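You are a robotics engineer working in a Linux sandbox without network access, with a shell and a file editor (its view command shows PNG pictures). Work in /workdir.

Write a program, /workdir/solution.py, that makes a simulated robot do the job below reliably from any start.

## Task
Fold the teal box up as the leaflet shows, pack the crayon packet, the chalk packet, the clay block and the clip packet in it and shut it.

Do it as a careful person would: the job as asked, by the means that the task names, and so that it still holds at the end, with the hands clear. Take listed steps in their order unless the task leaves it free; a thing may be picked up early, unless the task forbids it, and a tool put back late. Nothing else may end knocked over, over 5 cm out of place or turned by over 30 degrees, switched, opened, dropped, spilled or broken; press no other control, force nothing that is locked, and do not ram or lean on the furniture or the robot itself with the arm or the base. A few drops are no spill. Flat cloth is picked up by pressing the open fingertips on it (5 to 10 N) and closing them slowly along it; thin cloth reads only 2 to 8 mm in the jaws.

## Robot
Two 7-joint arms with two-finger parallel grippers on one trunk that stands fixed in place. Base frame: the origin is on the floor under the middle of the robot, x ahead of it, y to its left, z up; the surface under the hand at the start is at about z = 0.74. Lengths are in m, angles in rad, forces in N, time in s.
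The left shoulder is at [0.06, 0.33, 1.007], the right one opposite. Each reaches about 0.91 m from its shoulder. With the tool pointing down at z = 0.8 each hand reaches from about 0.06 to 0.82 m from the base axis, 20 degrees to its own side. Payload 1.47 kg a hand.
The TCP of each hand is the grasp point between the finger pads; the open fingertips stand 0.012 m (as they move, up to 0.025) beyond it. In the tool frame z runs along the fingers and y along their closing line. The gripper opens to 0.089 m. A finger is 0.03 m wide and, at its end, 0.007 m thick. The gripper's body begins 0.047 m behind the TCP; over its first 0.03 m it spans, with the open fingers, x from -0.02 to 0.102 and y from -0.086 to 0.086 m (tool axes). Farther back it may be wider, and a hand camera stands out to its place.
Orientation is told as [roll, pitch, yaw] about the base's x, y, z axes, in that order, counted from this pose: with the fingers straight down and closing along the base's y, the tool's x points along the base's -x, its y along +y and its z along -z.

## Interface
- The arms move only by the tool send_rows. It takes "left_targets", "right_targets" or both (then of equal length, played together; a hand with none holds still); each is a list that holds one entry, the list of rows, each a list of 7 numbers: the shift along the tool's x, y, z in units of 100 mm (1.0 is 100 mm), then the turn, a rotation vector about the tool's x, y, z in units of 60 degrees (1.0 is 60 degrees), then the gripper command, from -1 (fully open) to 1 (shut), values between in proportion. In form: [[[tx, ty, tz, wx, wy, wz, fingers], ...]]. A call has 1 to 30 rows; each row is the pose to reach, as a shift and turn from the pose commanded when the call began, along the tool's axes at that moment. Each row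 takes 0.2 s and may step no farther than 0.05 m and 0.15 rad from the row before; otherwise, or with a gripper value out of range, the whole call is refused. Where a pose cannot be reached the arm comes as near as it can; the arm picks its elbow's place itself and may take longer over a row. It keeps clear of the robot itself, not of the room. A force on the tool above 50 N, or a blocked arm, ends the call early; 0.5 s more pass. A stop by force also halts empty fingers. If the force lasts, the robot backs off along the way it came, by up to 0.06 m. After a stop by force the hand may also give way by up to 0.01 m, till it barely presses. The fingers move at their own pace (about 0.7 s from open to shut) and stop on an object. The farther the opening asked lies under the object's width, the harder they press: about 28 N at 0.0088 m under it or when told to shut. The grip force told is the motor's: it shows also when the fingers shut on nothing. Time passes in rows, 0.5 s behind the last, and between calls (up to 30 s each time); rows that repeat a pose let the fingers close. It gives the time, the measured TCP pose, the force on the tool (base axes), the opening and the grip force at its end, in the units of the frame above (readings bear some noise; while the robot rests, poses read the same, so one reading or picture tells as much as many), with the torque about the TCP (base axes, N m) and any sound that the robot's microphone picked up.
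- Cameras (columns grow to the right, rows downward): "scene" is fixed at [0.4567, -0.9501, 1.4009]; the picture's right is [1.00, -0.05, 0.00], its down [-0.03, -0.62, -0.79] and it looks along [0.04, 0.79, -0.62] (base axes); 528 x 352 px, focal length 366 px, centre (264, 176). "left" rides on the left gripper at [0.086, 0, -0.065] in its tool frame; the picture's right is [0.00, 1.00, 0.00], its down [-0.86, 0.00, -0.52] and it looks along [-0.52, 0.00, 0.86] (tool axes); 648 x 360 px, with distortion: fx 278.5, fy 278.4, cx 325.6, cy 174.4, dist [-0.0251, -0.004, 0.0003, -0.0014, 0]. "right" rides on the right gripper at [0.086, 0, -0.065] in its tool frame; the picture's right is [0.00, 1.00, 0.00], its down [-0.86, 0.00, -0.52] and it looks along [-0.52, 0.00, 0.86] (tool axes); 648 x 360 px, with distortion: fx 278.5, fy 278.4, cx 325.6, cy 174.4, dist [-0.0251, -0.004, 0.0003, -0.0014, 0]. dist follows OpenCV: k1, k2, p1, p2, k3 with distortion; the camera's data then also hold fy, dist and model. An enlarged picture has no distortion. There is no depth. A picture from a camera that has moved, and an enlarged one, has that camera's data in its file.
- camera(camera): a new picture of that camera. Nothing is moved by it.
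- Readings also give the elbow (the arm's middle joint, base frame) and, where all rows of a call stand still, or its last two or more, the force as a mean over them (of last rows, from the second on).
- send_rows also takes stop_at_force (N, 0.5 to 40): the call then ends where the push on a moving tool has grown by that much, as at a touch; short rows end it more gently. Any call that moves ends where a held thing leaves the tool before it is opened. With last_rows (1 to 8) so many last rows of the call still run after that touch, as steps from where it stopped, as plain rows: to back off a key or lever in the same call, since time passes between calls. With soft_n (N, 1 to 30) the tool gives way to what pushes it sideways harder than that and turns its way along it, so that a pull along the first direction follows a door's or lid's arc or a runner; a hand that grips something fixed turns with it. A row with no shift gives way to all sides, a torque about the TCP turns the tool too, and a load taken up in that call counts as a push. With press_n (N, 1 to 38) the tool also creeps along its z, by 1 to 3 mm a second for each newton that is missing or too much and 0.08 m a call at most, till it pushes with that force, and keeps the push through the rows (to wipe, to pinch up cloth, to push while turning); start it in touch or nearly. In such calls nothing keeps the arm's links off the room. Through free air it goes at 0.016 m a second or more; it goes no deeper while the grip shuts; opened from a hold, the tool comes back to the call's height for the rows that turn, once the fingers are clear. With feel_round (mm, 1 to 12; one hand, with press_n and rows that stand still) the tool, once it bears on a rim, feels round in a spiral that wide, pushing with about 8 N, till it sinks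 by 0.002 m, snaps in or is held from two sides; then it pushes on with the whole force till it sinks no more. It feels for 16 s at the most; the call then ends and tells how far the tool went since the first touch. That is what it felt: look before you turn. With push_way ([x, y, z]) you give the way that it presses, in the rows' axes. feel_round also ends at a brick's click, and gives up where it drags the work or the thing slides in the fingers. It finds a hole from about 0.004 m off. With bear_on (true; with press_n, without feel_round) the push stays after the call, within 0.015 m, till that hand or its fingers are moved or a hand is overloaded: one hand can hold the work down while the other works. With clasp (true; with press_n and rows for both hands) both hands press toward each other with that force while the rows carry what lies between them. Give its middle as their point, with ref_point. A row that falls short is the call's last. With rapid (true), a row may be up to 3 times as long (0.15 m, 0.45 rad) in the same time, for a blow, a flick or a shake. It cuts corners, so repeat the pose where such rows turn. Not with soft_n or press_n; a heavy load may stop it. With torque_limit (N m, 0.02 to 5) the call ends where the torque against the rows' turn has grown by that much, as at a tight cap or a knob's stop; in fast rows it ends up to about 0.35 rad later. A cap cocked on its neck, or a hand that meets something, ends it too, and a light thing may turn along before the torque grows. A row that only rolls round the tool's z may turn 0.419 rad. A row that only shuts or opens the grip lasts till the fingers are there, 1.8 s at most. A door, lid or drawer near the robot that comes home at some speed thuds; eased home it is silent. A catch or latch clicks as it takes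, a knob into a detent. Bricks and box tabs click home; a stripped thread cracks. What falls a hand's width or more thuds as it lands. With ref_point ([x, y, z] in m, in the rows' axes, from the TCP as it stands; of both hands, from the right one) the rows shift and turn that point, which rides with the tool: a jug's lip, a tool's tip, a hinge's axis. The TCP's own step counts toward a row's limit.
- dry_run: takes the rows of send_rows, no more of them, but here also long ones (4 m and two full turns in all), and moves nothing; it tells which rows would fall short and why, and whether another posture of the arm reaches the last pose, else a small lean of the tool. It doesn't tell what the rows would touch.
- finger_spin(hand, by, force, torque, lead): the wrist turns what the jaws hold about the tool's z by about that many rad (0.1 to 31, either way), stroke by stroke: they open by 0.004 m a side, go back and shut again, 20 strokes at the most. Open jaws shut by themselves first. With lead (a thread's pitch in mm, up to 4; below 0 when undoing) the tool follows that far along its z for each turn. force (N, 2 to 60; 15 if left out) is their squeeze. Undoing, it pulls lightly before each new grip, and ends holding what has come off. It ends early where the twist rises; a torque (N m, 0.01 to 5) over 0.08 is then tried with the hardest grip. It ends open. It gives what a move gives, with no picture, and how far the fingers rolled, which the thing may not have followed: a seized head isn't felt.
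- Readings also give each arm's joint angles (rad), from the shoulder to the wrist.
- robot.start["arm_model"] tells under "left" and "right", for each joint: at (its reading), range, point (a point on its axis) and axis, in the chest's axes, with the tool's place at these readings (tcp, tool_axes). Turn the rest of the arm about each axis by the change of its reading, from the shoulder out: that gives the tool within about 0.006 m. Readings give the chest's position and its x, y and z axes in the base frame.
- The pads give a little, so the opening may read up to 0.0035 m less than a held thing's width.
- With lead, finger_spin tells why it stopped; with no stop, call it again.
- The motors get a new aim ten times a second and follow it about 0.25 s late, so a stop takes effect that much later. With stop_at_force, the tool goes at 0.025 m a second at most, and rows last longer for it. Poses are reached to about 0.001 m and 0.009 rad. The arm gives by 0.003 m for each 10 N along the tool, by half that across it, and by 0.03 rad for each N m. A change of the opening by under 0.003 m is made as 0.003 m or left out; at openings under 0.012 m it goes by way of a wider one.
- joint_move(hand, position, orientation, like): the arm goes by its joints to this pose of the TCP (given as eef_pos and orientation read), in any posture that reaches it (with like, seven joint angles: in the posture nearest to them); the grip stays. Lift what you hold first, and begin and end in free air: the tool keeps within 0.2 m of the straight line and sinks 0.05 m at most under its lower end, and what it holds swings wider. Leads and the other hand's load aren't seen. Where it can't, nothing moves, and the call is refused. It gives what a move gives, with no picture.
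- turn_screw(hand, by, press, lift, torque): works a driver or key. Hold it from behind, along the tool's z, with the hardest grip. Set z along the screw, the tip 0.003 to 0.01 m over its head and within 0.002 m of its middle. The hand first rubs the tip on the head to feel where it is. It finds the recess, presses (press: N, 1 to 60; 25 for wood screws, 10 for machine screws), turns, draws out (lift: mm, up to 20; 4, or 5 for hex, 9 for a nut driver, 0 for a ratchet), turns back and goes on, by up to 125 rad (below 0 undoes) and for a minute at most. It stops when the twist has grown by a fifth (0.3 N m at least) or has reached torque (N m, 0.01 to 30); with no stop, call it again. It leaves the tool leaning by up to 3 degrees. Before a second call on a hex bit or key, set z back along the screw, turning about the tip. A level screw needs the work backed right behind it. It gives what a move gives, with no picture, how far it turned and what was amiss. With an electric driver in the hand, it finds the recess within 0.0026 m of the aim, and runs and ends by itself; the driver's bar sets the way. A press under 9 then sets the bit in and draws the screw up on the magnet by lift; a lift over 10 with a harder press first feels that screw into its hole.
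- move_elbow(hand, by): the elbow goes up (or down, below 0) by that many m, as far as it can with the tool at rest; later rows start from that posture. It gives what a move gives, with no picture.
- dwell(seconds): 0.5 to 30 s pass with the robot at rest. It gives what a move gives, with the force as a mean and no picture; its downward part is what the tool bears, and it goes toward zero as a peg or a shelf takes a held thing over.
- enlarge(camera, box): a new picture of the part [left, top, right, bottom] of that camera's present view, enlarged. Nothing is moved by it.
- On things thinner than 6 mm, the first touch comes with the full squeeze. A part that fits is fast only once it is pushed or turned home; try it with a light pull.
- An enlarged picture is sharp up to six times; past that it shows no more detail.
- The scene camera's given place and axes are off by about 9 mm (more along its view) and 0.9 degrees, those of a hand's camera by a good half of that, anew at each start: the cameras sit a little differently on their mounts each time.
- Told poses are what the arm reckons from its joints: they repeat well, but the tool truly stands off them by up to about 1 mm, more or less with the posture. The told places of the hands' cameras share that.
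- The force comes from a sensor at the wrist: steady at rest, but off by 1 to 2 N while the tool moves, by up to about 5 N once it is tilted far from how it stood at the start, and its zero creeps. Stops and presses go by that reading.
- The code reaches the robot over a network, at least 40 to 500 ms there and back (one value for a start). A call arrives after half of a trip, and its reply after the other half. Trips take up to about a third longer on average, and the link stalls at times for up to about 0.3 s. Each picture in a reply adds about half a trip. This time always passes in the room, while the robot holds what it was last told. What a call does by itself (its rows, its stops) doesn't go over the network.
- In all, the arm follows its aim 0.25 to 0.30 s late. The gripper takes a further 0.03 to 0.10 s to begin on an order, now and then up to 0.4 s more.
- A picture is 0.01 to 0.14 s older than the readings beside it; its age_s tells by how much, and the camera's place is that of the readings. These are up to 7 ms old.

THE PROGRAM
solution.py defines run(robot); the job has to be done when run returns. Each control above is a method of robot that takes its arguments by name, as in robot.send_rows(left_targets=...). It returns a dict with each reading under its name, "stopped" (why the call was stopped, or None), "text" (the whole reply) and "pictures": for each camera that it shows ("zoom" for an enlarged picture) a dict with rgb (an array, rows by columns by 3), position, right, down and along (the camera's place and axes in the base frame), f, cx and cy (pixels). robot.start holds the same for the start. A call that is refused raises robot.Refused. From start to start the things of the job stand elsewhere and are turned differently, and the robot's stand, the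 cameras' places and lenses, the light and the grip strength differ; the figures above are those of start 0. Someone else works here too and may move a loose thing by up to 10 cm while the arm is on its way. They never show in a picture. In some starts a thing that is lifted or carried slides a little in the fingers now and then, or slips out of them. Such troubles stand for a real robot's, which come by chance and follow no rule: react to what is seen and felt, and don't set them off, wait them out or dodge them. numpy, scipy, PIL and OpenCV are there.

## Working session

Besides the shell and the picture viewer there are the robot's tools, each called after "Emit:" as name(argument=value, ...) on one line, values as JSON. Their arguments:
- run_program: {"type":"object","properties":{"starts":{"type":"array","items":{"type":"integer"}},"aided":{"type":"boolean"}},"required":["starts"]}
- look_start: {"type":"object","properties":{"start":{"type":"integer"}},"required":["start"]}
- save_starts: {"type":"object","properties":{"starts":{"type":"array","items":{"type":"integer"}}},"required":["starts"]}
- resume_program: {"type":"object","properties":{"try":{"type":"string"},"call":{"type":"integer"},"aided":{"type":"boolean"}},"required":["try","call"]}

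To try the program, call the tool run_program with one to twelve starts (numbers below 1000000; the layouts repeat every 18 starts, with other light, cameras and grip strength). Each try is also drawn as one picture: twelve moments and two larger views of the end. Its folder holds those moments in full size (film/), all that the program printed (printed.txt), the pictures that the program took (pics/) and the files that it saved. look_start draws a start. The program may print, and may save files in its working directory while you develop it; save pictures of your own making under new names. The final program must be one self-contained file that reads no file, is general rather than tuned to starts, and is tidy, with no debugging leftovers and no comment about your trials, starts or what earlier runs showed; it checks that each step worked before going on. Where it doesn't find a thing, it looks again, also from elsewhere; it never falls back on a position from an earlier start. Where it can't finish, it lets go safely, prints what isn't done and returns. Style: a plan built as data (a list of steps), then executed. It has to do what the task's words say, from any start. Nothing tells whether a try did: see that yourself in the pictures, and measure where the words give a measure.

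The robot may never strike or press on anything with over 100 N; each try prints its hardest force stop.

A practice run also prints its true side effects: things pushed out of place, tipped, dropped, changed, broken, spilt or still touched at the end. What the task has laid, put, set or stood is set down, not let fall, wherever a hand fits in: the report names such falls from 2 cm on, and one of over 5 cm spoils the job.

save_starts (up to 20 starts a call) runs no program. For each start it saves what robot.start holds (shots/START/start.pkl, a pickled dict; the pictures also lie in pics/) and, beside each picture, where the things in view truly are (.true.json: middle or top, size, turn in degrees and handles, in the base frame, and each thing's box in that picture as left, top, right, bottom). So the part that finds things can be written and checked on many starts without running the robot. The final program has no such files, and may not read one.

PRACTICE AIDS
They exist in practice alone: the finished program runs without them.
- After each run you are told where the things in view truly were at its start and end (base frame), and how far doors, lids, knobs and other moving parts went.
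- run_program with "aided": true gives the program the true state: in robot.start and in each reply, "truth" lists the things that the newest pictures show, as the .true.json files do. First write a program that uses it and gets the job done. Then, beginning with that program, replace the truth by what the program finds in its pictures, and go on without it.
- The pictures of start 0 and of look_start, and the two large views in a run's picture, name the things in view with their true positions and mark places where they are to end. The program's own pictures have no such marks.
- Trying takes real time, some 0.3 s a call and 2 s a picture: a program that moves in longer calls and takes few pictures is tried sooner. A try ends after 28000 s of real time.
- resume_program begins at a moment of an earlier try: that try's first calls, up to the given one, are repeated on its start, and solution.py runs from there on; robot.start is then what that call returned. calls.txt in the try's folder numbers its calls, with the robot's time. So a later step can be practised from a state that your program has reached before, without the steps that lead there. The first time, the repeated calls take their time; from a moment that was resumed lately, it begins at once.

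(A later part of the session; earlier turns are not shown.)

```bash
cd /workdir && cat runs/043_start9/log.txt | cut -c1-170
```

```text
   0 STEP 0 find the blank #0
  24  LOOK #12 517.9 -68.6 -1.7 | 2.9 0.4 -0.7 | e0.29 n809 m0 
  24  LOOK #12 517.9 -68.6 -1.7 | 2.9 0.4 -0.7 | e0.29 n809 m0 
  24  LOOK #12 517.9 -68.6 -1.7 | 2.9 0.4 -0.7 | e0.29 n809 m0 
  24  LOOK #12 517.9 -68.6 -1.7 | 2.9 0.4 -0.7 | e0.29 n809 m0 
  35  LOOK #18 514.7 -69.2 -1.6 | -0.3 -0.2 -0.6 | e0.42 n587 m0 
  35  LOOK #18 514.7 -69.2 -1.6 | -0.3 -0.2 -0.6 | e0.42 n587 m0 
  35  LOOK #18 514.7 -69.2 -1.6 | -0.3 -0.2 -0.6 | e0.42 n587 m31 
  35  LOOK #18 514.7 -69.2 -1.6 | -0.3 -0.2 -0.6 | e0.42 n587 m0 
  35 STEP 1 slide the blank clear #18
  51  LOOK #25 517.8 -68.4 -1.7 | 2.8 0.6 -0.7 | e0.38 n192 m0 
  51  LOOK #25 517.8 -68.4 -1.7 | 2.8 0.6 -0.7 | e0.38 n192 m0 
  56    slide:811 r -0.2 -45.3 7.8 w70.0 F -0 0 0   
  57    slide:812 r 0.2 -45.0 3.4 w70.3 F -1 -1 4   
  60    slide:815 r -38.0 -85.4 3.0 w70.7 F 1 3 8   
  61    slide:816 r -40.3 -87.3 68.7 w70.0 F 0 0 0 off5  
  63    travel:617 r -1.6 -172.2 154.6 w88.9 F 0 0 0 off4  
  63  LOOK #32 500.5 -93.1 -1.4 | 2.5 -0.1 -0.4 | e0.33 n119 m0 
  63  LOOK #32 500.5 -93.1 -1.4 | 2.5 -0.1 -0.4 | e0.33 n119 m0 
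  63 STEP 2 fold the right side up #32
  64    travel:617 r -0.7 -171.9 154.0 w88.9 F 0 0 0 off4  
  70  LOOK #36 500.9 -92.9 -1.4 | 2.9 0.1 -0.4 | e0.39 n148 m0 
  70  LOOK #36 500.9 -92.9 -1.4 | 2.9 0.1 -0.4 | e0.39 n148 m0 
  74    hold:764 l 55.0 36.6 14.3 w29.7 F 0 0 0   
  76    hold:771 l 55.3 37.0 9.3 w30.1 F -1 2 13 off9  
  77    hold:774 l 54.9 36.9 9.1 w31.1 F -2 2 26 off18  
  77  LOOK #40 501.1 -93.0 -1.4 | 3.1 -0.0 -0.4 | e0.40 n131 m0 
  77  LOOK #40 501.1 -93.0 -1.4 | 3.1 -0.0 -0.4 | e0.40 n131 m0 
  79    travel:617 r -161.1 -134.0 104.6 w44.1 F 0 0 0 off3  
  82    travel:617 r -139.7 47.1 12.8 w44.1 F 0 1 0 off5  
  84    prise:826 r -134.4 46.8 -0.3 w45.1 F -5 -2 8 off5  
  87     >> stopped in row 13 (right hand): the held thing left the tool; the commanded pose is now the measured one
  89    _go_on:589 l 56.3 36.7 9.1 w31.1 F 2 1 26 off19  
  91    _go_on:594 r -81.8 49.6 35.8 w44.1 F 0 -0 0   
  91    prise:830 r -81.8 49.6 35.8 w44.1 F 0 -0 0   
  93    crease:865 r -110.5 51.2 26.7 w44.1 F 0 0 0   
  95    crease:866 r -145.1 -18.8 8.0 w29.7 F 0 0 0   
  98    crease:870 r -51.3 -19.4 19.4 w29.7 F -0 -0 0   
 110    crease:873 r -100.6 -18.6 87.7 w29.7 F 0 0 0   
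 113  LOOK #54 506.2 -92.4 -1.5 | 3.2 0.6 -0.5 | e0.49 n135 m0 rfe-4/0 rbe-6/0 rs9/0
 113  LOOK #54 506.2 -92.4 -1.5 | 3.2 0.6 -0.5 | e0.49 n135 m0 rfe-4/0 rbe-6/0 rs9/0
 113 FAILED 2 Failed('the right side stands at only 9 degrees')
 115    let_go:1114 r -6.7 -172.4 159.2 w88.9 F 0 0 0   
 116    let_go:1115 r -6.6 -172.4 159.2 w88.9 F 0 0 0   
 117     >> stopped in row 2 (left hand): the held thing left the tool; the commanded pose is now the measured one
 118    _go_on:594 l 50.1 36.7 14.6 w28.7 F 0 1 0   
 118    release:786 l 50.1 36.7 14.6 w28.7 F 0 1 0   
 119    release:787 l 49.4 37.0 79.1 w28.7 F 0 1 -0   
 119 STEP 2 fold the right side up #59
 121  LOOK #62 504.4 -92.2 -1.3 | 3.4 0.8 -0.3 | e0.45 n162 m0 rfe-1/0 rbe-3/0 rs3/0
 121  LOOK #62 504.4 -92.2 -1.3 | 3.4 0.8 -0.3 | e0.45 n162 m0 rfe-1/0 rbe-3/0 rs3/0
 125    hold:764 l 54.5 36.7 14.2 w28.7 F 0 0 0   
 126    hold:771 l 54.6 36.9 9.4 w29.0 F -1 1 11 off9  
 128    hold:774 l 54.0 37.0 9.2 w30.4 F -2 2 28 off21  
 128  LOOK #66 504.4 -92.5 -1.3 | 3.4 0.5 -0.3 | e0.47 n136 m0 rbe-1/0 rs1/0
 128  LOOK #66 504.4 -92.5 -1.3 | 3.4 0.5 -0.3 | e0.47 n136 m0 rbe-1/0 rs1/0
 134    prise:826 r -134.2 49.6 1.4 w44.8 F -5 1 2 off4  
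 139    prise:830 r -117.7 48.5 34.9 w44.8 F -10 -1 3   rs39
 141    crease:865 r -139.7 49.7 25.8 w42.7 F 0 -0 0 off6  rs15
 143    crease:866 r -138.4 -18.5 8.2 w29.7 F 0 0 0 off5  
 146    crease:870 r -49.6 -18.3 27.2 w31.1 F -11 -3 19 off9  rs147 rbe-26 rfe-26
 158    crease:873 r -95.6 -19.3 87.7 w29.7 F 0 0 0 off4  rs91 rbe-31 rfe-31
 159    travel:617 r -156.0 -128.5 118.5 w88.9 F 0 0 0 off4  
 161    travel:617 r 2.4 -170.9 160.3 w88.9 F 0 0 0 off3  
 161  LOOK #78 509.9 -93.7 -0.8 | 2.9 0.3 0.2 | e0.41 n184 m0 rfe-31/-31 rbe-30/-31 rs95/91
 161  LOOK #78 509.9 -93.7 -0.8 | 2.9 0.3 0.2 | e0.41 n184 m0 rfe-31/-31 rbe-30/-31 rs95/91
 161 STEP 3 fold the left side up #78
 163     >> stopped in row 3 (left hand): the held thing left the tool; the commanded pose is now the measured one
 164    _go_on:594 l 49.5 37.9 14.0 w28.7 F -0 1 0   
 164    release:786 l 49.5 37.9 14.0 w28.7 F -0 1 0   
 165    release:787 l 50.0 38.4 79.0 w28.7 F 0 0 -0   
 167  LOOK #84 508.5 -92.7 -0.6 | 3.5 0.3 -0.6 | e0.41 n203 m0 
 167  LOOK #84 508.5 -92.7 -0.6 | 3.5 0.3 -0.6 | e0.41 n203 m0 
 171    hold:764 l -45.6 37.0 14.2 w28.7 F -0 1 0   
 172    hold:771 l -45.3 36.6 9.3 w29.0 F -1 1 14 off9  
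 174    hold:774 l -45.5 36.5 9.0 w30.4 F -3 2 29 off17  
 174  LOOK #88 508.7 -92.8 -0.7 | 3.7 0.2 -0.7 | e0.44 n162 m0 
 174  LOOK #88 508.7 -92.8 -0.7 | 3.7 0.2 -0.7 | e0.44 n162 m0 
 180    prise:826 r 132.3 50.3 3.3 w44.8 F 2 0 3   
 184    prise:830 r 113.4 48.7 39.9 w45.8 F 8 0 2   ls44
 185    crease:865 r 135.6 49.6 25.4 w44.4 F 0 0 0 off7  ls18
 187    crease:866 r 138.8 -18.5 5.2 w30.4 F -0 1 3 off6  ls13
 190    crease:870 r 54.9 -20.3 27.3 w31.5 F 7 -1 14 off9  ls143 lbe-15 lfe-15
 202    crease:873 r 95.3 -19.0 82.9 w30.4 F 0 0 0 off6  ls87 lbe-13 lfe-13
 203    travel:617 r 156.3 -129.6 113.6 w88.9 F 0 0 0 off5  
 206  LOOK #101 508.1 -93.5 -1.0 | 3.1 0.5 -0.0 | e0.46 n197 m0 lbe-13/-13 ls90/87
 206  LOOK #101 508.1 -93.5 -1.0 | 3.1 0.5 -0.0 | e0.46 n197 m0 lbe-13/-13 ls90/87
 206 STEP 4 fold the left back ear in #101
 207    release:786 l -44.5 37.6 13.7 w28.7 F 0 1 0   
 208    release:787 l -45.6 37.8 79.1 w28.7 F 0 1 0   
 211  LOOK #106 507.8 -93.3 -1.0 | 2.8 -0.3 0.0 | e0.42 n246 m0 
 211  LOOK #106 507.8 -93.3 -1.0 | 2.8 -0.3 0.0 | e0.42 n246 m0 
 214    hold:764 l 19.2 109.7 15.0 w59.8 F 1 1 0   
 216    hold:771 l 20.1 110.2 10.2 w61.2 F -1 1 14 off8  
 218    hold:774 l 19.6 110.2 9.8 w61.9 F -2 1 28 off16  
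 218  LOOK #110 507.6 -93.3 -0.9 | 2.6 0.7 0.1 | e0.44 n237 m0 
 218  LOOK #110 507.6 -93.3 -0.9 | 2.6 0.7 0.1 | e0.44 n237 m0 
 227    twist_ear:904 r 113.1 -133.7 33.0 w56.0 F 0 0 1   
 229    twist_ear:905 r 113.2 -134.3 29.7 w2.8 F -0 0 0   
 240    twist_ear:908 r 75.3 -38.4 31.3 w2.8 F -2 1 1   lbe150
 242    twist_ear:910 r 49.3 -83.8 32.6 w2.8 F -1 1 2   lbe90
 243    twist_ear:912 r 49.6 -83.6 32.1 w24.1 F -0 0 1   lbe88
 244    twist_ear:913 r 51.1 -83.1 74.4 w24.1 F 0 0 0   
 248  LOOK #121 507.8 -93.1 -0.9 | 2.8 0.9 0.1 | e0.46 n235 m0 lbe79/88
 248  LOOK #121 507.8 -93.1 -0.9 | 2.8 0.9 0.1 | e0.46 n235 m0 lbe79/88
 248 STEP 5 fold the right back ear in #121
 252    twist_ear:904 r -120.4 -132.8 33.1 w56.0 F 0 0 0   
 254    twist_ear:905 r -121.3 -133.1 29.5 w3.2 F -1 -0 1   rs88 rbe-20
 265    twist_ear:908 r -77.1 -38.8 30.8 w2.8 F -2 1 -2   rbe150
 267    twist_ear:910 r -51.0 -83.9 32.2 w3.2 F 1 -0 -0   rbe90
 268    twist_ear:912 r -51.5 -83.9 32.0 w24.1 F 0 0 0   rbe87
 270    twist_ear:913 r -52.8 -83.7 75.0 w24.1 F 0 0 0   
 273  LOOK #131 508.5 -93.0 -0.8 | 3.5 1.0 0.2 | e0.47 n234 m0 rbe80/87 rs88/88 lbe78/88
 273  LOOK #131 508.5 -93.0 -0.8 | 3.5 1.0 0.2 | e0.47 n234 m0 rbe80/87 rs88/88 lbe78/88
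 273 STEP 6 fold the left front ear in #131
 275     >> stopped in row 2 (left hand): the held thing left the tool; the commanded pose is now the measured one
 276    _go_on:594 l 19.6 109.3 14.8 w59.5 F 0 1 -0   
 276    release:786 l 19.6 109.3 14.8 w59.5 F 0 1 -0   
 277    release:787 l 19.6 109.0 80.2 w59.8 F 0 1 -0   
 279  LOOK #137 508.1 -92.4 -0.7 | 3.1 0.6 0.3 | e0.50 n241 m0 rbe81/87 lbe76/88
 279  LOOK #137 508.1 -92.4 -0.7 | 3.1 0.6 0.3 | e0.50 n241 m0 rbe81/87 lbe76/88
 283    hold:764 l -79.5 177.9 16.3 w10.1 F 1 1 -0   
 284    hold:771 l -80.3 178.4 11.3 w10.1 F -0 1 20 off8  
 286    hold:774 l -80.3 178.3 11.2 w10.1 F -1 1 28 off12  
 286  LOOK #141 508.1 -92.6 -0.7 | 3.1 1.4 0.3 | e0.46 n235 m0 rbe81/87 lbe75/88
 286  LOOK #141 508.1 -92.6 -0.7 | 3.1 1.4 0.3 | e0.46 n235 m0 rbe81/87 lbe75/88
 292    twist_ear:904 r 115.6 133.9 33.0 w56.0 F 0 0 0   
 294    twist_ear:905 r 113.9 134.0 30.4 w3.2 F -2 0 1   
 304    twist_ear:908 r 76.0 38.9 32.1 w3.2 F -1 2 1   lfe149
 307    twist_ear:910 r 49.3 84.6 33.1 w3.2 F -4 1 1   lfe90
 308    twist_ear:912 r 48.9 84.6 32.4 w24.1 F 0 0 0   lfe87
 310    twist_ear:913 r 51.8 83.0 75.5 w24.1 F 0 0 0   
 313  LOOK #151 511.5 -91.6 0.2 | 3.5 0.4 0.2 | e0.46 n215 m0 rbe81/87 lfe83/87 lbe74/87
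 313  LOOK #151 511.5 -91.6 0.2 | 3.5 0.4 0.2 | e0.46 n215 m0 rbe81/87 lfe83/87 lbe74/87
 313 STEP 7 fold the right front ear in #151
 315    release:786 l -80.9 178.8 15.2 w10.1 F 1 1 -0   
 316    release:787 l -80.1 178.5 81.4 w10.1 F 0 1 -0   
 319  LOOK #156 511.0 -91.2 0.2 | 3.0 0.8 0.2 | e0.46 n224 m0 rbe82/87 lfe86/87 lbe73/87
 319  LOOK #156 511.0 -91.2 0.2 | 3.0 0.8 0.2 | e0.46 n224 m0 rbe82/87 lfe86/87 lbe73/87
 322    hold:764 l 84.8 177.9 15.9 w10.1 F 0 1 0   
 324    hold:771 l 84.8 177.5 11.5 w10.1 F -0 1 13 off9  
 325    hold:774 l 84.7 177.6 11.3 w10.1 F -2 1 29 off18  
 325  LOOK #160 511.3 -91.3 0.2 | 3.3 0.7 0.2 | e0.47 n217 m0 rbe83/87 lfe88/87 lbe72/87
 325  LOOK #160 511.3 -91.3 0.2 | 3.3 0.7 0.2 | e0.47 n217 m0 rbe83/87 lfe88/87 lbe72/87
 334    twist_ear:904 r -120.3 132.1 32.5 w56.0 F 0 -0 0   
 336    twist_ear:905 r -122.1 131.8 29.5 w3.2 F -2 -0 1   rfe-20
 347    twist_ear:908 r -77.1 37.5 31.3 w3.2 F -3 -1 1   rfe150
 349    twist_ear:910 r -51.7 83.0 31.8 w3.2 F -3 -2 1   rfe90
 351    twist_ear:912 r -50.6 83.5 31.9 w24.1 F -0 -0 1   rfe87
 352    twist_ear:913 r -52.2 83.3 75.6 w24.1 F -0 -0 0   
 355  LOOK #171 511.7 -91.4 0.1 | 2.7 0.6 0.1 | e0.50 n194 m0 rfe83/87 rbe81/87 rs91/88 lbe72/87
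 355  LOOK #171 511.7 -91.4 0.1 | 2.7 0.6 0.1 | e0.50 n194 m0 rfe83/87 rbe81/87 rs91/88 lbe72/87
 355 STEP 8 fold the front wall up #171
 357    release:786 l 83.7 178.6 16.2 w10.1 F 0 1 0   
 358    release:787 l 83.3 179.1 80.7 w10.1 F 0 1 -0   
 366  LOOK #177 507.5 -92.0 0.2 | -0.5 0.0 0.2 | e0.63 n145 m0 rfe82/87 rbe81/87 lbe72/87
 366  LOOK #177 507.5 -92.0 0.2 | -0.5 0.0 0.2 | e0.63 n145 m0 rfe82/87 rbe81/87 lbe72/87
 370    hold:764 r 0.7 -41.6 14.5 w29.7 F 0 0 0   
 371    hold:771 r 1.2 -41.6 9.3 w30.1 F -1 1 14 off9  
 373    hold:774 r 0.9 -41.5 9.0 w31.5 F -3 1 30 off18  
 373  LOOK #181 507.5 -92.0 0.3 | -0.5 0.0 0.3 | e0.63 n147 m0 rfe80/87 rbe81/87 lbe72/87
 373  LOOK #181 507.5 -92.0 0.3 | -0.5 0.0 0.3 | e0.63 n147 m0 rfe80/87 rbe81/87 lbe72/87
 378    prise:826 l 0.4 178.6 2.4 w37.1 F -1 4 4   
 383    prise:830 l 1.0 152.0 52.7 w37.4 F 0 6 2   fw3 wt37 iw15
 385    raise_front:925 l 0.0 188.8 26.5 w36.4 F 0 1 -1 off5  fw0 wt13 iw0
 388    raise_front:928 l -1.0 129.0 45.8 w37.1 F -0 6 0   fw14 wt45 iw14
 390    raise_front:935 l -0.5 143.4 31.2 w3.2 F -0 4 0 off4  fw12 wt50
 395    raise_front:938 l -0.7 86.1 79.5 w3.2 F 2 5 -6 off3  fw86 wt9 rfe89 lfe89 iw-6
 397    raise_front:939 l -1.2 113.9 71.4 w30.1 F -0 1 -1 off5  fw52 wt25 rfe87 lfe87 iw2
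 399    raise_front:940 l -1.2 113.8 71.4 w30.1 F -0 1 -1 off5  
 400    raise_front:941 l -1.3 114.6 116.2 w30.1 F -0 0 -1 off5  fw43
 403    travel:617 l -1.2 185.9 157.4 w88.9 F -0 1 -1 off4  
 403  BADLOOK #193 508.9 -97.1 0.4 | -0.1 -4.1 -0.6 | e3.21 n58 m343 rfe80/87 rbe81/87 lbe72/87 fw88/43 wt85/24 iw94/1
 403  BADLOOK #193 493.6 -142.6 1.3 | -15.4 -49.6 0.3 | e3.51 n50 m2551 rfe80/87 rbe81/87 rs107/88 lbe72/87 ls74/87 fw0/43 wt0/24
 403 FAILED 8 Failed('the box does not look as expected')
 405    let_go:1114 l -1.2 185.7 157.4 w88.9 F 0 1 -1 off4  
 406    let_go:1115 l -1.1 185.7 157.4 w88.9 F -0 1 -1 off4  
 407     >> stopped in row 2 (right hand): the held thing left the tool; the commanded pose is now the measured one
 408    _go_on:594 r 0.2 -41.8 14.0 w28.7 F 0 -0 0   
 408    release:786 r 0.2 -41.8 14.0 w28.7 F 0 -0 0   
 409    release:787 r -1.1 -42.1 79.1 w28.7 F 0 -0 0   
 409 STEP 8 fold the front wall up #198
 411  BADLOOK #201 508.6 -91.9 0.5 | -0.4 1.1 -0.5 | e2.52 n58 m11036 rfe80/87 rbe81/87 lbe72/87 fw0/42 wt0/24
 411  BADLOOK #201 492.6 -125.6 0.9 | -16.4 -32.6 -0.1 | e7.86 n52 m5544 rfe80/87 rbe81/87 rs108/88 lbe72/87 ls71/87 fw0/42 wt0/24
 411 FAILED 8 Failed('the box does not look as expected')
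 413    let_go:1114 l 0.4 190.0 158.0 w88.9 F 0 0 -1   
 414    let_go:1115 l 0.4 190.0 158.0 w88.9 F 0 0 -1   
 416    let_go:1114 r -0.2 -41.9 76.7 w36.7 F 0 -0 0   
 417    let_go:1115 r 0.2 -42.4 89.0 w36.7 F 0 0 0   
 417 STEP 8 fold the front wall up #205
 419  BADLOOK #208 508.6 -92.0 0.5 | -0.4 1.0 -0.5 | e2.54 n58 m11041 rfe80/87 rbe81/87 lbe72/87 fw0/42 wt0/24
 419  BADLOOK #208 495.1 -137.5 1.0 | -13.9 -44.5 0.0 | e8.03 n49 m3827 rfe80/87 rbe81/87 rs106/88 lbe72/87 ls75/87 fw0/42 wt0/24
 419 FAILED 8 Failed('the box does not look as expected')
 421    let_go:1114 l 0.4 190.0 158.0 w88.9 F 0 0 -1   
 422    let_go:1115 l 0.4 190.0 158.0 w88.9 F 0 0 -1   
 423    let_go:1114 r -0.2 -42.2 76.7 w38.1 F 0 -0 0   
 424    let_go:1115 r 0.2 -42.7 88.2 w38.1 F 0 -0 0   
```

```bash
cd /workdir && ls runs/043_start9/pics | tail -30 | tr '\n' ' '; cat vt.py; cat mont.py; grep -n "press_n" lib1.py | head; sed -n 28,34p runs/043_start9/calls.txt | cut -c1-250
```

```text
133_right.json 133_right.png 137_right.json 137_right.png 151_right.json 151_right.png 162_right.json 162_right.png 169_right.json 169_right.png 173_right.json 173_right.png 184_right.json 184_right.png 190_right.json 190_right.png 194_right.json 194_right.png 207_right.json 207_right.png 213_left.json 213_left.png 217_left.json 217_left.png 231_left.json 231_left.png 239_left.json 239_left.png 247_left.json 247_left.png import json,glob,numpy as np,cv2,time,sys
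exec(open('/workdir/src/a_base.py').read()); exec(open('/workdir/src/b_vision.py').read())
np.set_printoptions(precision=2,suppress=True,linewidth=200)
def pic(f):
    p=json.load(open(f[:-4]+'.json')); p['rgb']=cv2.imread(f)[...,::-1].copy(); return p
def draw(box,view,scale=1):
    im=np.uint8(np.clip(view.rgb*1.3,0,255))[...,::-1].copy(); im=cv2.resize(im,None,fx=scale,fy=scale)
    i,pt,px,n=box.silhouette(view); off=find_edges(view,px,n,3)
    for p,o in zip(px,off): cv2.circle(im,tuple(int(x) for x in ((p+.5)*scale-.5)*8),8,(0,255,255) if np.isfinite(o) else (255,0,255),-1,cv2.LINE_AA,3)
    return im
exec(open('/workdir/src/b2_table.py').read())
import sys
from PIL import Image
def mont(files,out,cols=3,scale=1.0):
    ims=[Image.open(f).convert('RGB') for f in files]
    if scale!=1: ims=[i.resize((int(i.width*scale),int(i.height*scale)),Image.LANCZOS) for i in ims]
    w=max(i.width for i in ims);h=max(i.height for i in ims)
    W=Image.new('RGB',(w*cols,h*((len(ims)+cols-1)//cols)))
    for k,i in enumerate(ims): W.paste(i,((k%cols)*w,(k//cols)*h))
    W.save(out)
if __name__=='__main__':
    mont(sys.argv[4:],sys.argv[1],int(sys.argv[2]),float(sys.argv[3]))
55:            if 'press_n' in kw or 'soft_n' in kw: s.cmd[h]=s.pose(h)
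121:    g.go(h,path,wait=7,press_n=P,push_way=g.way(h,-o)); g.rep('prised',h,at)
152:    g.go(h,path,wait=7,press_n=15,push_way=g.way(h,-o)); g.rep('up',h,at)
28 57.3 s send_rows
29 60.0 s send_rows
30 61.1 s send_rows
31 62.9 s send_rows
32 63.0 s camera
33 64.2 s send_rows
34 69.2 s send_rows
```

```bash
cd /workdir && P=runs/043_start9/pics; python3 mont.py v/m.png 2 0.9 $P/231_left.png $P/217_left.png $P/207_right.png $P/169_right.png; sed -n 40,75p lib1.py | cut -c1-220
```

```text
                f=j/k; rows.append((T(A[:3,:3]@Rot.from_rotvec(rv*f).as_matrix(),A[:3,3]*(1-f)+B[:3,3]*f),wa*(1-f)+wb*f))
            A,wa=B,wb
        rows+=[(A,wa)]*hold
        i=0
        while i<len(rows):
            m=min(30,len(rows)-i)
            while max(Rot.from_matrix(s.cmd[h][:3,:3].T@P[:3,:3]).magnitude() for P,_ in rows[i:i+m])>2.9: m-=1
            L=[]
            for P,w in rows[i:i+m]:
                D=np.linalg.inv(s.cmd[h])@P
                L.append([float(x) for x in (*(D[:3,3]*10),*(Rot.from_matrix(D[:3,:3]).as_rotvec()/(np.pi/3)),np.clip(1-2*w/89,-1,1))])
            s.r=s.robot.send_rows(**{h+'_targets':[L]},**kw)
            s.cmd[h],s.w[h]=rows[i+m-1]
            extra=[l for l in s.r['text'].split('\n') if l and not l.startswith(('left_','right_','time_s','chest','left joints','right joints','truth','stops so far'))]
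            if extra: print('   >>',' | '.join(extra)[:400])
            if 'press_n' in kw or 'soft_n' in kw: s.cmd[h]=s.pose(h)
            if s.r['stopped']:
                why,text=s.r['stopped'],s.r['text']; o='left' if h=='right' else 'right'; was=s.cmd[o]
                s.cmd={k:s.pose(k) for k in s.cmd}
                if 'held thing' not in why: return s.r
                if o in s.push: s.go(o,[(was,None)],v=0.03)
                k=int(re.search(r'row (\d+)',text).group(1)); rest=rows[i+k-1:]; s.w[h]=rest[0][1]
                return s.go(h,rest,v=0.24,wv=0.74,**kw)
            e=np.linalg.norm(s.pose(h)[:3,3]-s.cmd[h][:3,3])
            if e>0.025: print('OFF',h,e)
            i+=m
        return s.r
    def truth(s,cam=None):
        r=s.robot.camera(camera=cam) if cam else s.r; s.tr.update({t['name']:t for t in r['truth']}); now={t['name']:t for t in r['truth']}
        b=s.tr.get('teal box')
        return 't=%.1f '%s.r['time_s']+str((b['centre'],b['yaw'],b['tilt']))+' '+', '.join('%s %.0f'%(''.join(x[0] for x in n[9:].split()),t['now']) for n,t in now.items() if 'now' in t and abs(t['now'])>0.5)
    def locate(s,cam=None):
        s.truth(cam); b=s.tr['teal box']; s.B=T(rot(Z,b['yaw']+180),[b['centre'][0],b['centre'][1],TABLE])
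    def P(s,R,p,at):
        return s.B@T(R,(np.array(p,float)-R@np.array(at,float))/1000)
    def rep(s,tag,h,at=None):
```

View /workdir/v/m.png

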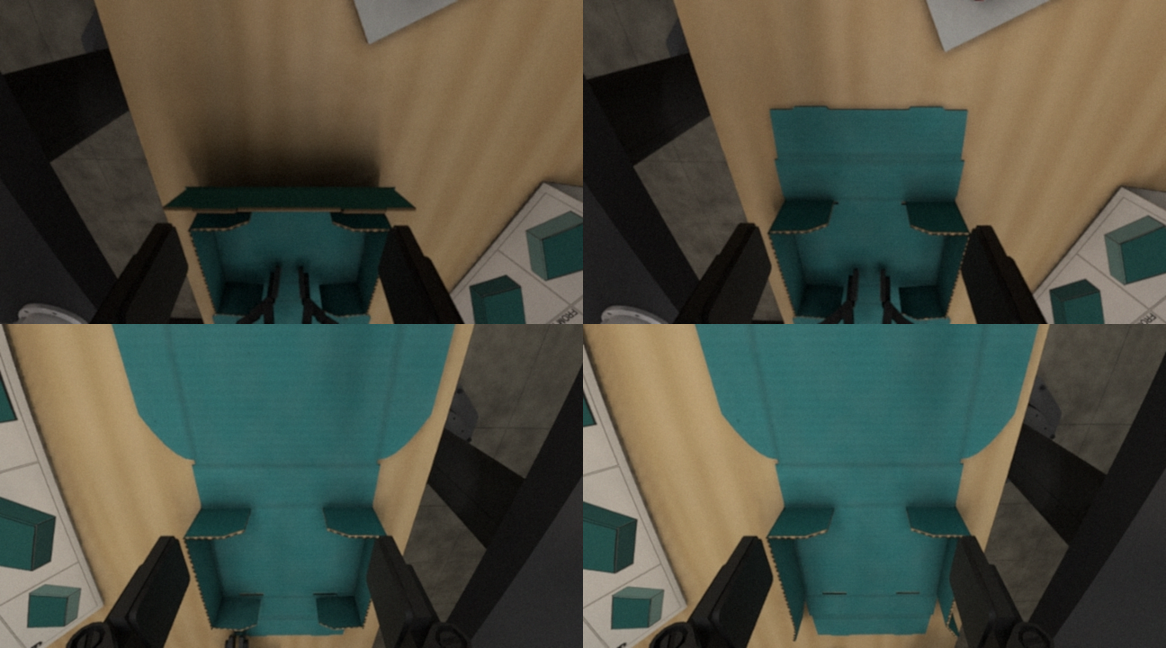

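```bash
cd /workdir && grep -n "^def " lib1.py; awk '/^def shut/,0' lib1.py | cut -c1-260; ls runs | tail -8; tail -32 runs/040*/printed.txt | cut -c1-200
```

```text
6:def ori2R(o): return Rot.from_euler('xyz',o).as_matrix()@R0
7:def rot(axis,deg):
9:def T(R,p):
13:def tipz(w): return 12+np.sqrt(55**2-(w/2-9)**2)-42.01
14:def aim(cam,lean=(0,0,0)):
18:def split(R):
23:def join(lv,az): return Rot.from_rotvec(lv).as_matrix()@aim([np.cos(az),np.sin(az),0])
110:def padpt(R,side,w,back=0):
113:def prise(g,h,H,o,L,cam,P=14,top=42,w=44,z=0.86):
123:def overfold(g,h,H,o,L,cam,top=160,dwell=9,w=30,start=18,l=12,end=75):
135:def ear(g,h,o,e,z=0.86,top=155,dwell=5,lean=2,zt=29,y=52):
144:def front(g,h):
167:def roll(g,h):
176:def back(g,h):
187:def lidpt(g,th,w=50,out=0,d=28):
193:def swing(g,h):
200:def pack(g,h,name):
210:def shut(g):
def shut(g):
    h='left'; r='right'; R=aim(V); P=lambda z:g.P(R,[0,82,z],[0,0,tipz(60)])
    g.travel(h,P(62),60,z=0.8)
    for z in(54,50,46):
        g.go(h,[(P(z),60)],v=0.03,hold=2); g.rep(('press',z),h)
    g.go(h,[(P(80),60)],v=0.06); g.rep('pressed',h)
    R=aim(U,45*V); F=lambda v,z:(g.P(R,[0,v,z],padpt(R,-V,0,4.3)),0)
    g.travel(h,F(120,90)[0],0,z=0.8); g.locate()
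    def lid(a,b,**k): g.go(r,[lidpt(g,t) for t in np.linspace(a,b,int(abs(b-a)/6)+2)[1:]],v=0.1,hold=2); g.rep(('shut',b),r)
    lid(40,130); lid(130,158)
    g.go(h,[F(90,90),F(68,82)],v=0.04,hold=1); g.rep('tuck',h)
    lid(158,163); g.go(h,[F(70,68)],v=0.04,hold=1); g.rep('tuck',h)
    lid(163,169)
    g.go(h,[F(110,68)],v=0.08); g.rep('untuck',h)
    for a,b in((169,174),(174,178),(178,180),(180,181)): lid(a,b)
    for a,b in((181,178),(178,174),(174,160)): lid(a,b)
    print(g.truth('scene')); g.r=g.robot.dwell(seconds=20); print(g.truth('scene'))
040_start9
041_start1
041_start11
041_start13
041_start15
041_start3
041_start8
043_start9
lifted l [ 98.3 299.9  48.7] w 39.9 F [-0.2  0.8 -1.4] t=428.5 ([0.513, -0.065, 0.741], -180.0, 0) lf 65, l 5, rlw 95, bw 35, lfe 90, rbe 84, lbe 84, wt 79, fw 90, iw 100
down l [ 42.8 -37.8   6.9] w 39.9 F [-0.2  0.9 -1. ] t=434.0 ([0.513, -0.065, 0.741], -180.0, 0) lf 65, lbe 84, ls 89, bw 35, l 5, rbe 84, lfe 90, iw 100, rlw 95, wt 79, fw 90
placed l [ 42.9 -37.5  73.9] w 47.3 F [-0.   0.6 -0.6] t=436.8 ([0.513, -0.065, 0.741], -180.0, 0) lf 65, lbe 84, l 5, ls 89, bw 35, rlw 95, wt 79, rbe 84, iw 100, lfe 90, fw 90
{'name': 'clay block', 'centre': [0.557, -0.107, 0.752], 'size': [0.04, 0.075, 0.018], 'yaw': 90.0, 'tilt': 0, 'foot_top_z': [0.743, 0.761]}
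gripped l [ 56.  379.6  13.1] w 40.3 F [-0.2  1.  -0.8] t=442.9 ([0.513, -0.065, 0.741], -180.0, 0) lf 65, l 5, rlw 95, bw 35, rbe 84, lbe 84, lfe 90, fw 90, wt 79
26.8
lifted l [ 56. 380.  49.] w 40.3 F [-0.4  0.8 -1.2] t=444.3 ([0.513, -0.065, 0.741], -180.0, 0) lf 65, l 5, rlw 95, bw 35, rbe 84, lbe 84, lfe 90, fw 90, wt 79
down l [48.6 31.3  7.4] w 40.3 F [ 0.6  0.3 -0.4] t=449.7 ([0.513, -0.065, 0.741], -180.0, 0) lf 65, ls 89, lfe 90, iw 100, fw 90, wt 79, l 5, lbe 84, rlw 95, rfe 90
placed l [48.1 31.1 74. ] w 47.3 F [ 0.2  1.2 -1.2] t=452.5 ([0.513, -0.065, 0.741], -180.0, 0) lf 65, wt 79, l 5, ls 89, lfe 90, iw 100, fw 90, rlw 95, lbe 84, rfe 90
{'name': 'clip packet', 'centre': [0.563, -0.038, 0.752], 'size': [0.04, 0.06, 0.018], 'yaw': 91.0, 'tilt': 0, 'foot_top_z': [0.743, 0.761]}
   >> heard: click, click
('press', 54) l [ 0.8 81.8 57.1] w 60.5 F [-1.9  2.7  4.9] t=457.3 ([0.513, -0.065, 0.741], -180.0, 0) wt 80, lf 65, iw 99, fw 90, l 5, lfe 90, rfe 90, rlw 95, ls 89, rs 89
('press', 50) l [ 1.9 80.1 56.1] w 59.8 F [-2.   2.4 10.1] t=459.1 ([0.514, -0.065, 0.741], -180.0, 0) wt 83, lf 65, iw 96, fw 90, lfe 90, l 5, rfe 90, rlw 95, ls 89, rs 89
('press', 46) l [ 1.8 79.4 55.6] w 61.2 F [-2.5  2.3 14.8] t=460.8 ([0.514, -0.065, 0.741], -180.0, 0) wt 83, lf 65, iw 96, fw 90, lfe 91, l 5, rfe 91, rlw 95, ls 89, rs 89
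   >> stopped in row 3 (left hand): the held thing left the tool; the commanded pose is now the measured one
pressed l [ 0.  81.7 80.4] w 59.5 F [-0.3  1.2 -0.9] t=462.6 ([0.514, -0.065, 0.741], -180.0, 0) lf 65, wt 84, iw 96, fw 90, l 5, rfe 90, lfe 90, rlw 95, rs 89, ls 89
('shut', 130) r [  0.1 -14.4 153.3] w 50.4 F [ 0.  -0.5  1.2] t=471.5 ([0.513, -0.053, 0.741], -180.0, 0) l 36, wt 84, lf 65, fw 90, iw 96, rfe 90, lfe 90, rlw 95, bw 90, rbe 90
('shut', 158) r [  0.5  23.4 103.2] w 50.4 F [ 0.3 -0.2  1.2] t=473.5 ([0.513, -0.053, 0.741], -180.0, 0) l 66, lf 65, wt 84, fw 90, iw 96, rlw 95, rfe 90, lfe 90, bw 90, ls 89
tuck l [ 0.1 72.4 78.9] w 0.0 F [ 0.2  4.8 -0.4] t=475.8 ([0.513, -0.058, 0.741], -180.0, 0) lf 112, wt 84, l 72, iw 96, fw 90, lfe 90, rfe 90, rlw 95, bw 85, ls 89
('shut', 163) r [ 1.4 26.1 95. ] w 50.8 F [-0.8 -5.   6.1] t=477.0 ([0.513, -0.058, 0.741], -180.0, 0) lf 115, wt 84, l 76, iw 96, fw 90, lfe 90, rfe 90, rlw 95, ls 89, bw 86
tuck l [ 0.2 72.6 65.3] w 0.0 F [0.4 1.9 0. ] t=478.2 ([0.513, -0.072, 0.741], -179.0, 0) lf 92, wt 84, fw 90, l 78, iw 96, lfe 90, rfe 90, rlw 95, rs 89, ls 89
('shut', 169) r [ 0.6 31.3 79. ] w 50.4 F [0.2 0.  2. ] t=479.6 ([0.513, -0.072, 0.741], -179.0, 0) wt 84, lf 92, l 83, fw 90, iw 96, lfe 90, rfe 90, rlw 95, ls 89, rs 89
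untuck l [ -0.4 113.   65.3] w 0.0 F [ 0.   1.6 -0.3] t=480.8 ([0.513, -0.072, 0.741], -179.0, 0) l 83, lf 92, wt 84, fw 90, iw 96, lfe 90, rfe 90, rlw 95, ls 89, rs 89
('shut', 174) r [ 0.  32.8 67.7] w 50.4 F [0.4 0.4 0.9] t=482.0 ([0.513, -0.072, 0.741], -179.0, 0) l 88, wt 84, lf 90, fw 90, iw 96, lfe 90, rfe 90, rlw 94, ls 89, rs 89
('shut', 178) r [ 0.2 33.6 58.8] w 50.4 F [ 1.2 -0.2  1.9] t=483.2 ([0.513, -0.072, 0.741], -179.0, 0) l 92, wt 84, lf 87, iw 96, fw 90, lfe 90, rfe 90, rlw 94, ls 89, rs 89
('shut', 180) r [ 0.  33.7 54.9] w 50.4 F [0.2 0.5 3. ] t=484.4 ([0.513, -0.072, 0.741], -179.0, 0) l 94, wt 84, lf 86, iw 96, fw 90, rfe 90, lfe 90, rlw 94, rs 90, ls 90
('shut', 181) r [ 0.1 33.8 54.6] w 50.8 F [-1.2 -0.2  6.6] t=485.6 ([0.513, -0.072, 0.741], -179.0, 0) l 94, wt 84, lf 86, iw 96, fw 90, lfe 90, rfe 90, rlw 94, ls 90, rs 90
('shut', 178) r [ 0.1 33.9 58.7] w 50.4 F [0.2 0.5 0.7] t=486.8 ([0.513, -0.072, 0.741], -179.0, 0) l 94, wt 84, lf 86, iw 96, fw 90, rfe 90, lfe 90, rlw 94, rs 90, ls 90
('shut', 174) r [-0.2 32.9 68.1] w 50.4 F [0.2 0.3 0.6] t=488.0 ([0.513, -0.072, 0.741], -179.0, 0) l 94, wt 84, fw 90, lf 86, iw 96, lfe 90, rfe 90, rlw 94, rs 90, ls 90
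('shut', 160) r [ 0.2 25.6 98.5] w 50.4 F [0.3 0.2 0.6] t=489.6 ([0.513, -0.072, 0.741], -179.0, 0) wt 84, fw 90, l 94, iw 96, lf 86, lfe 90, rfe 90, rlw 94, rs 90, ls 90
t=489.6 ([0.513, -0.072, 0.741], -179.0, 0) wt 84, fw 90, l 94, iw 96, lfe 90, rfe 90, rlw 94, ls 90, rs 90, bw 88, lbe 90, rbe 90
t=510.5 ([0.513, -0.072, 0.741], -179.0, 0) wt 84, fw 90, l 94, iw 96, lfe 90, rfe 90, rlw 94, ls 90, rs 90, bw 88, lbe 90, rbe 90
```

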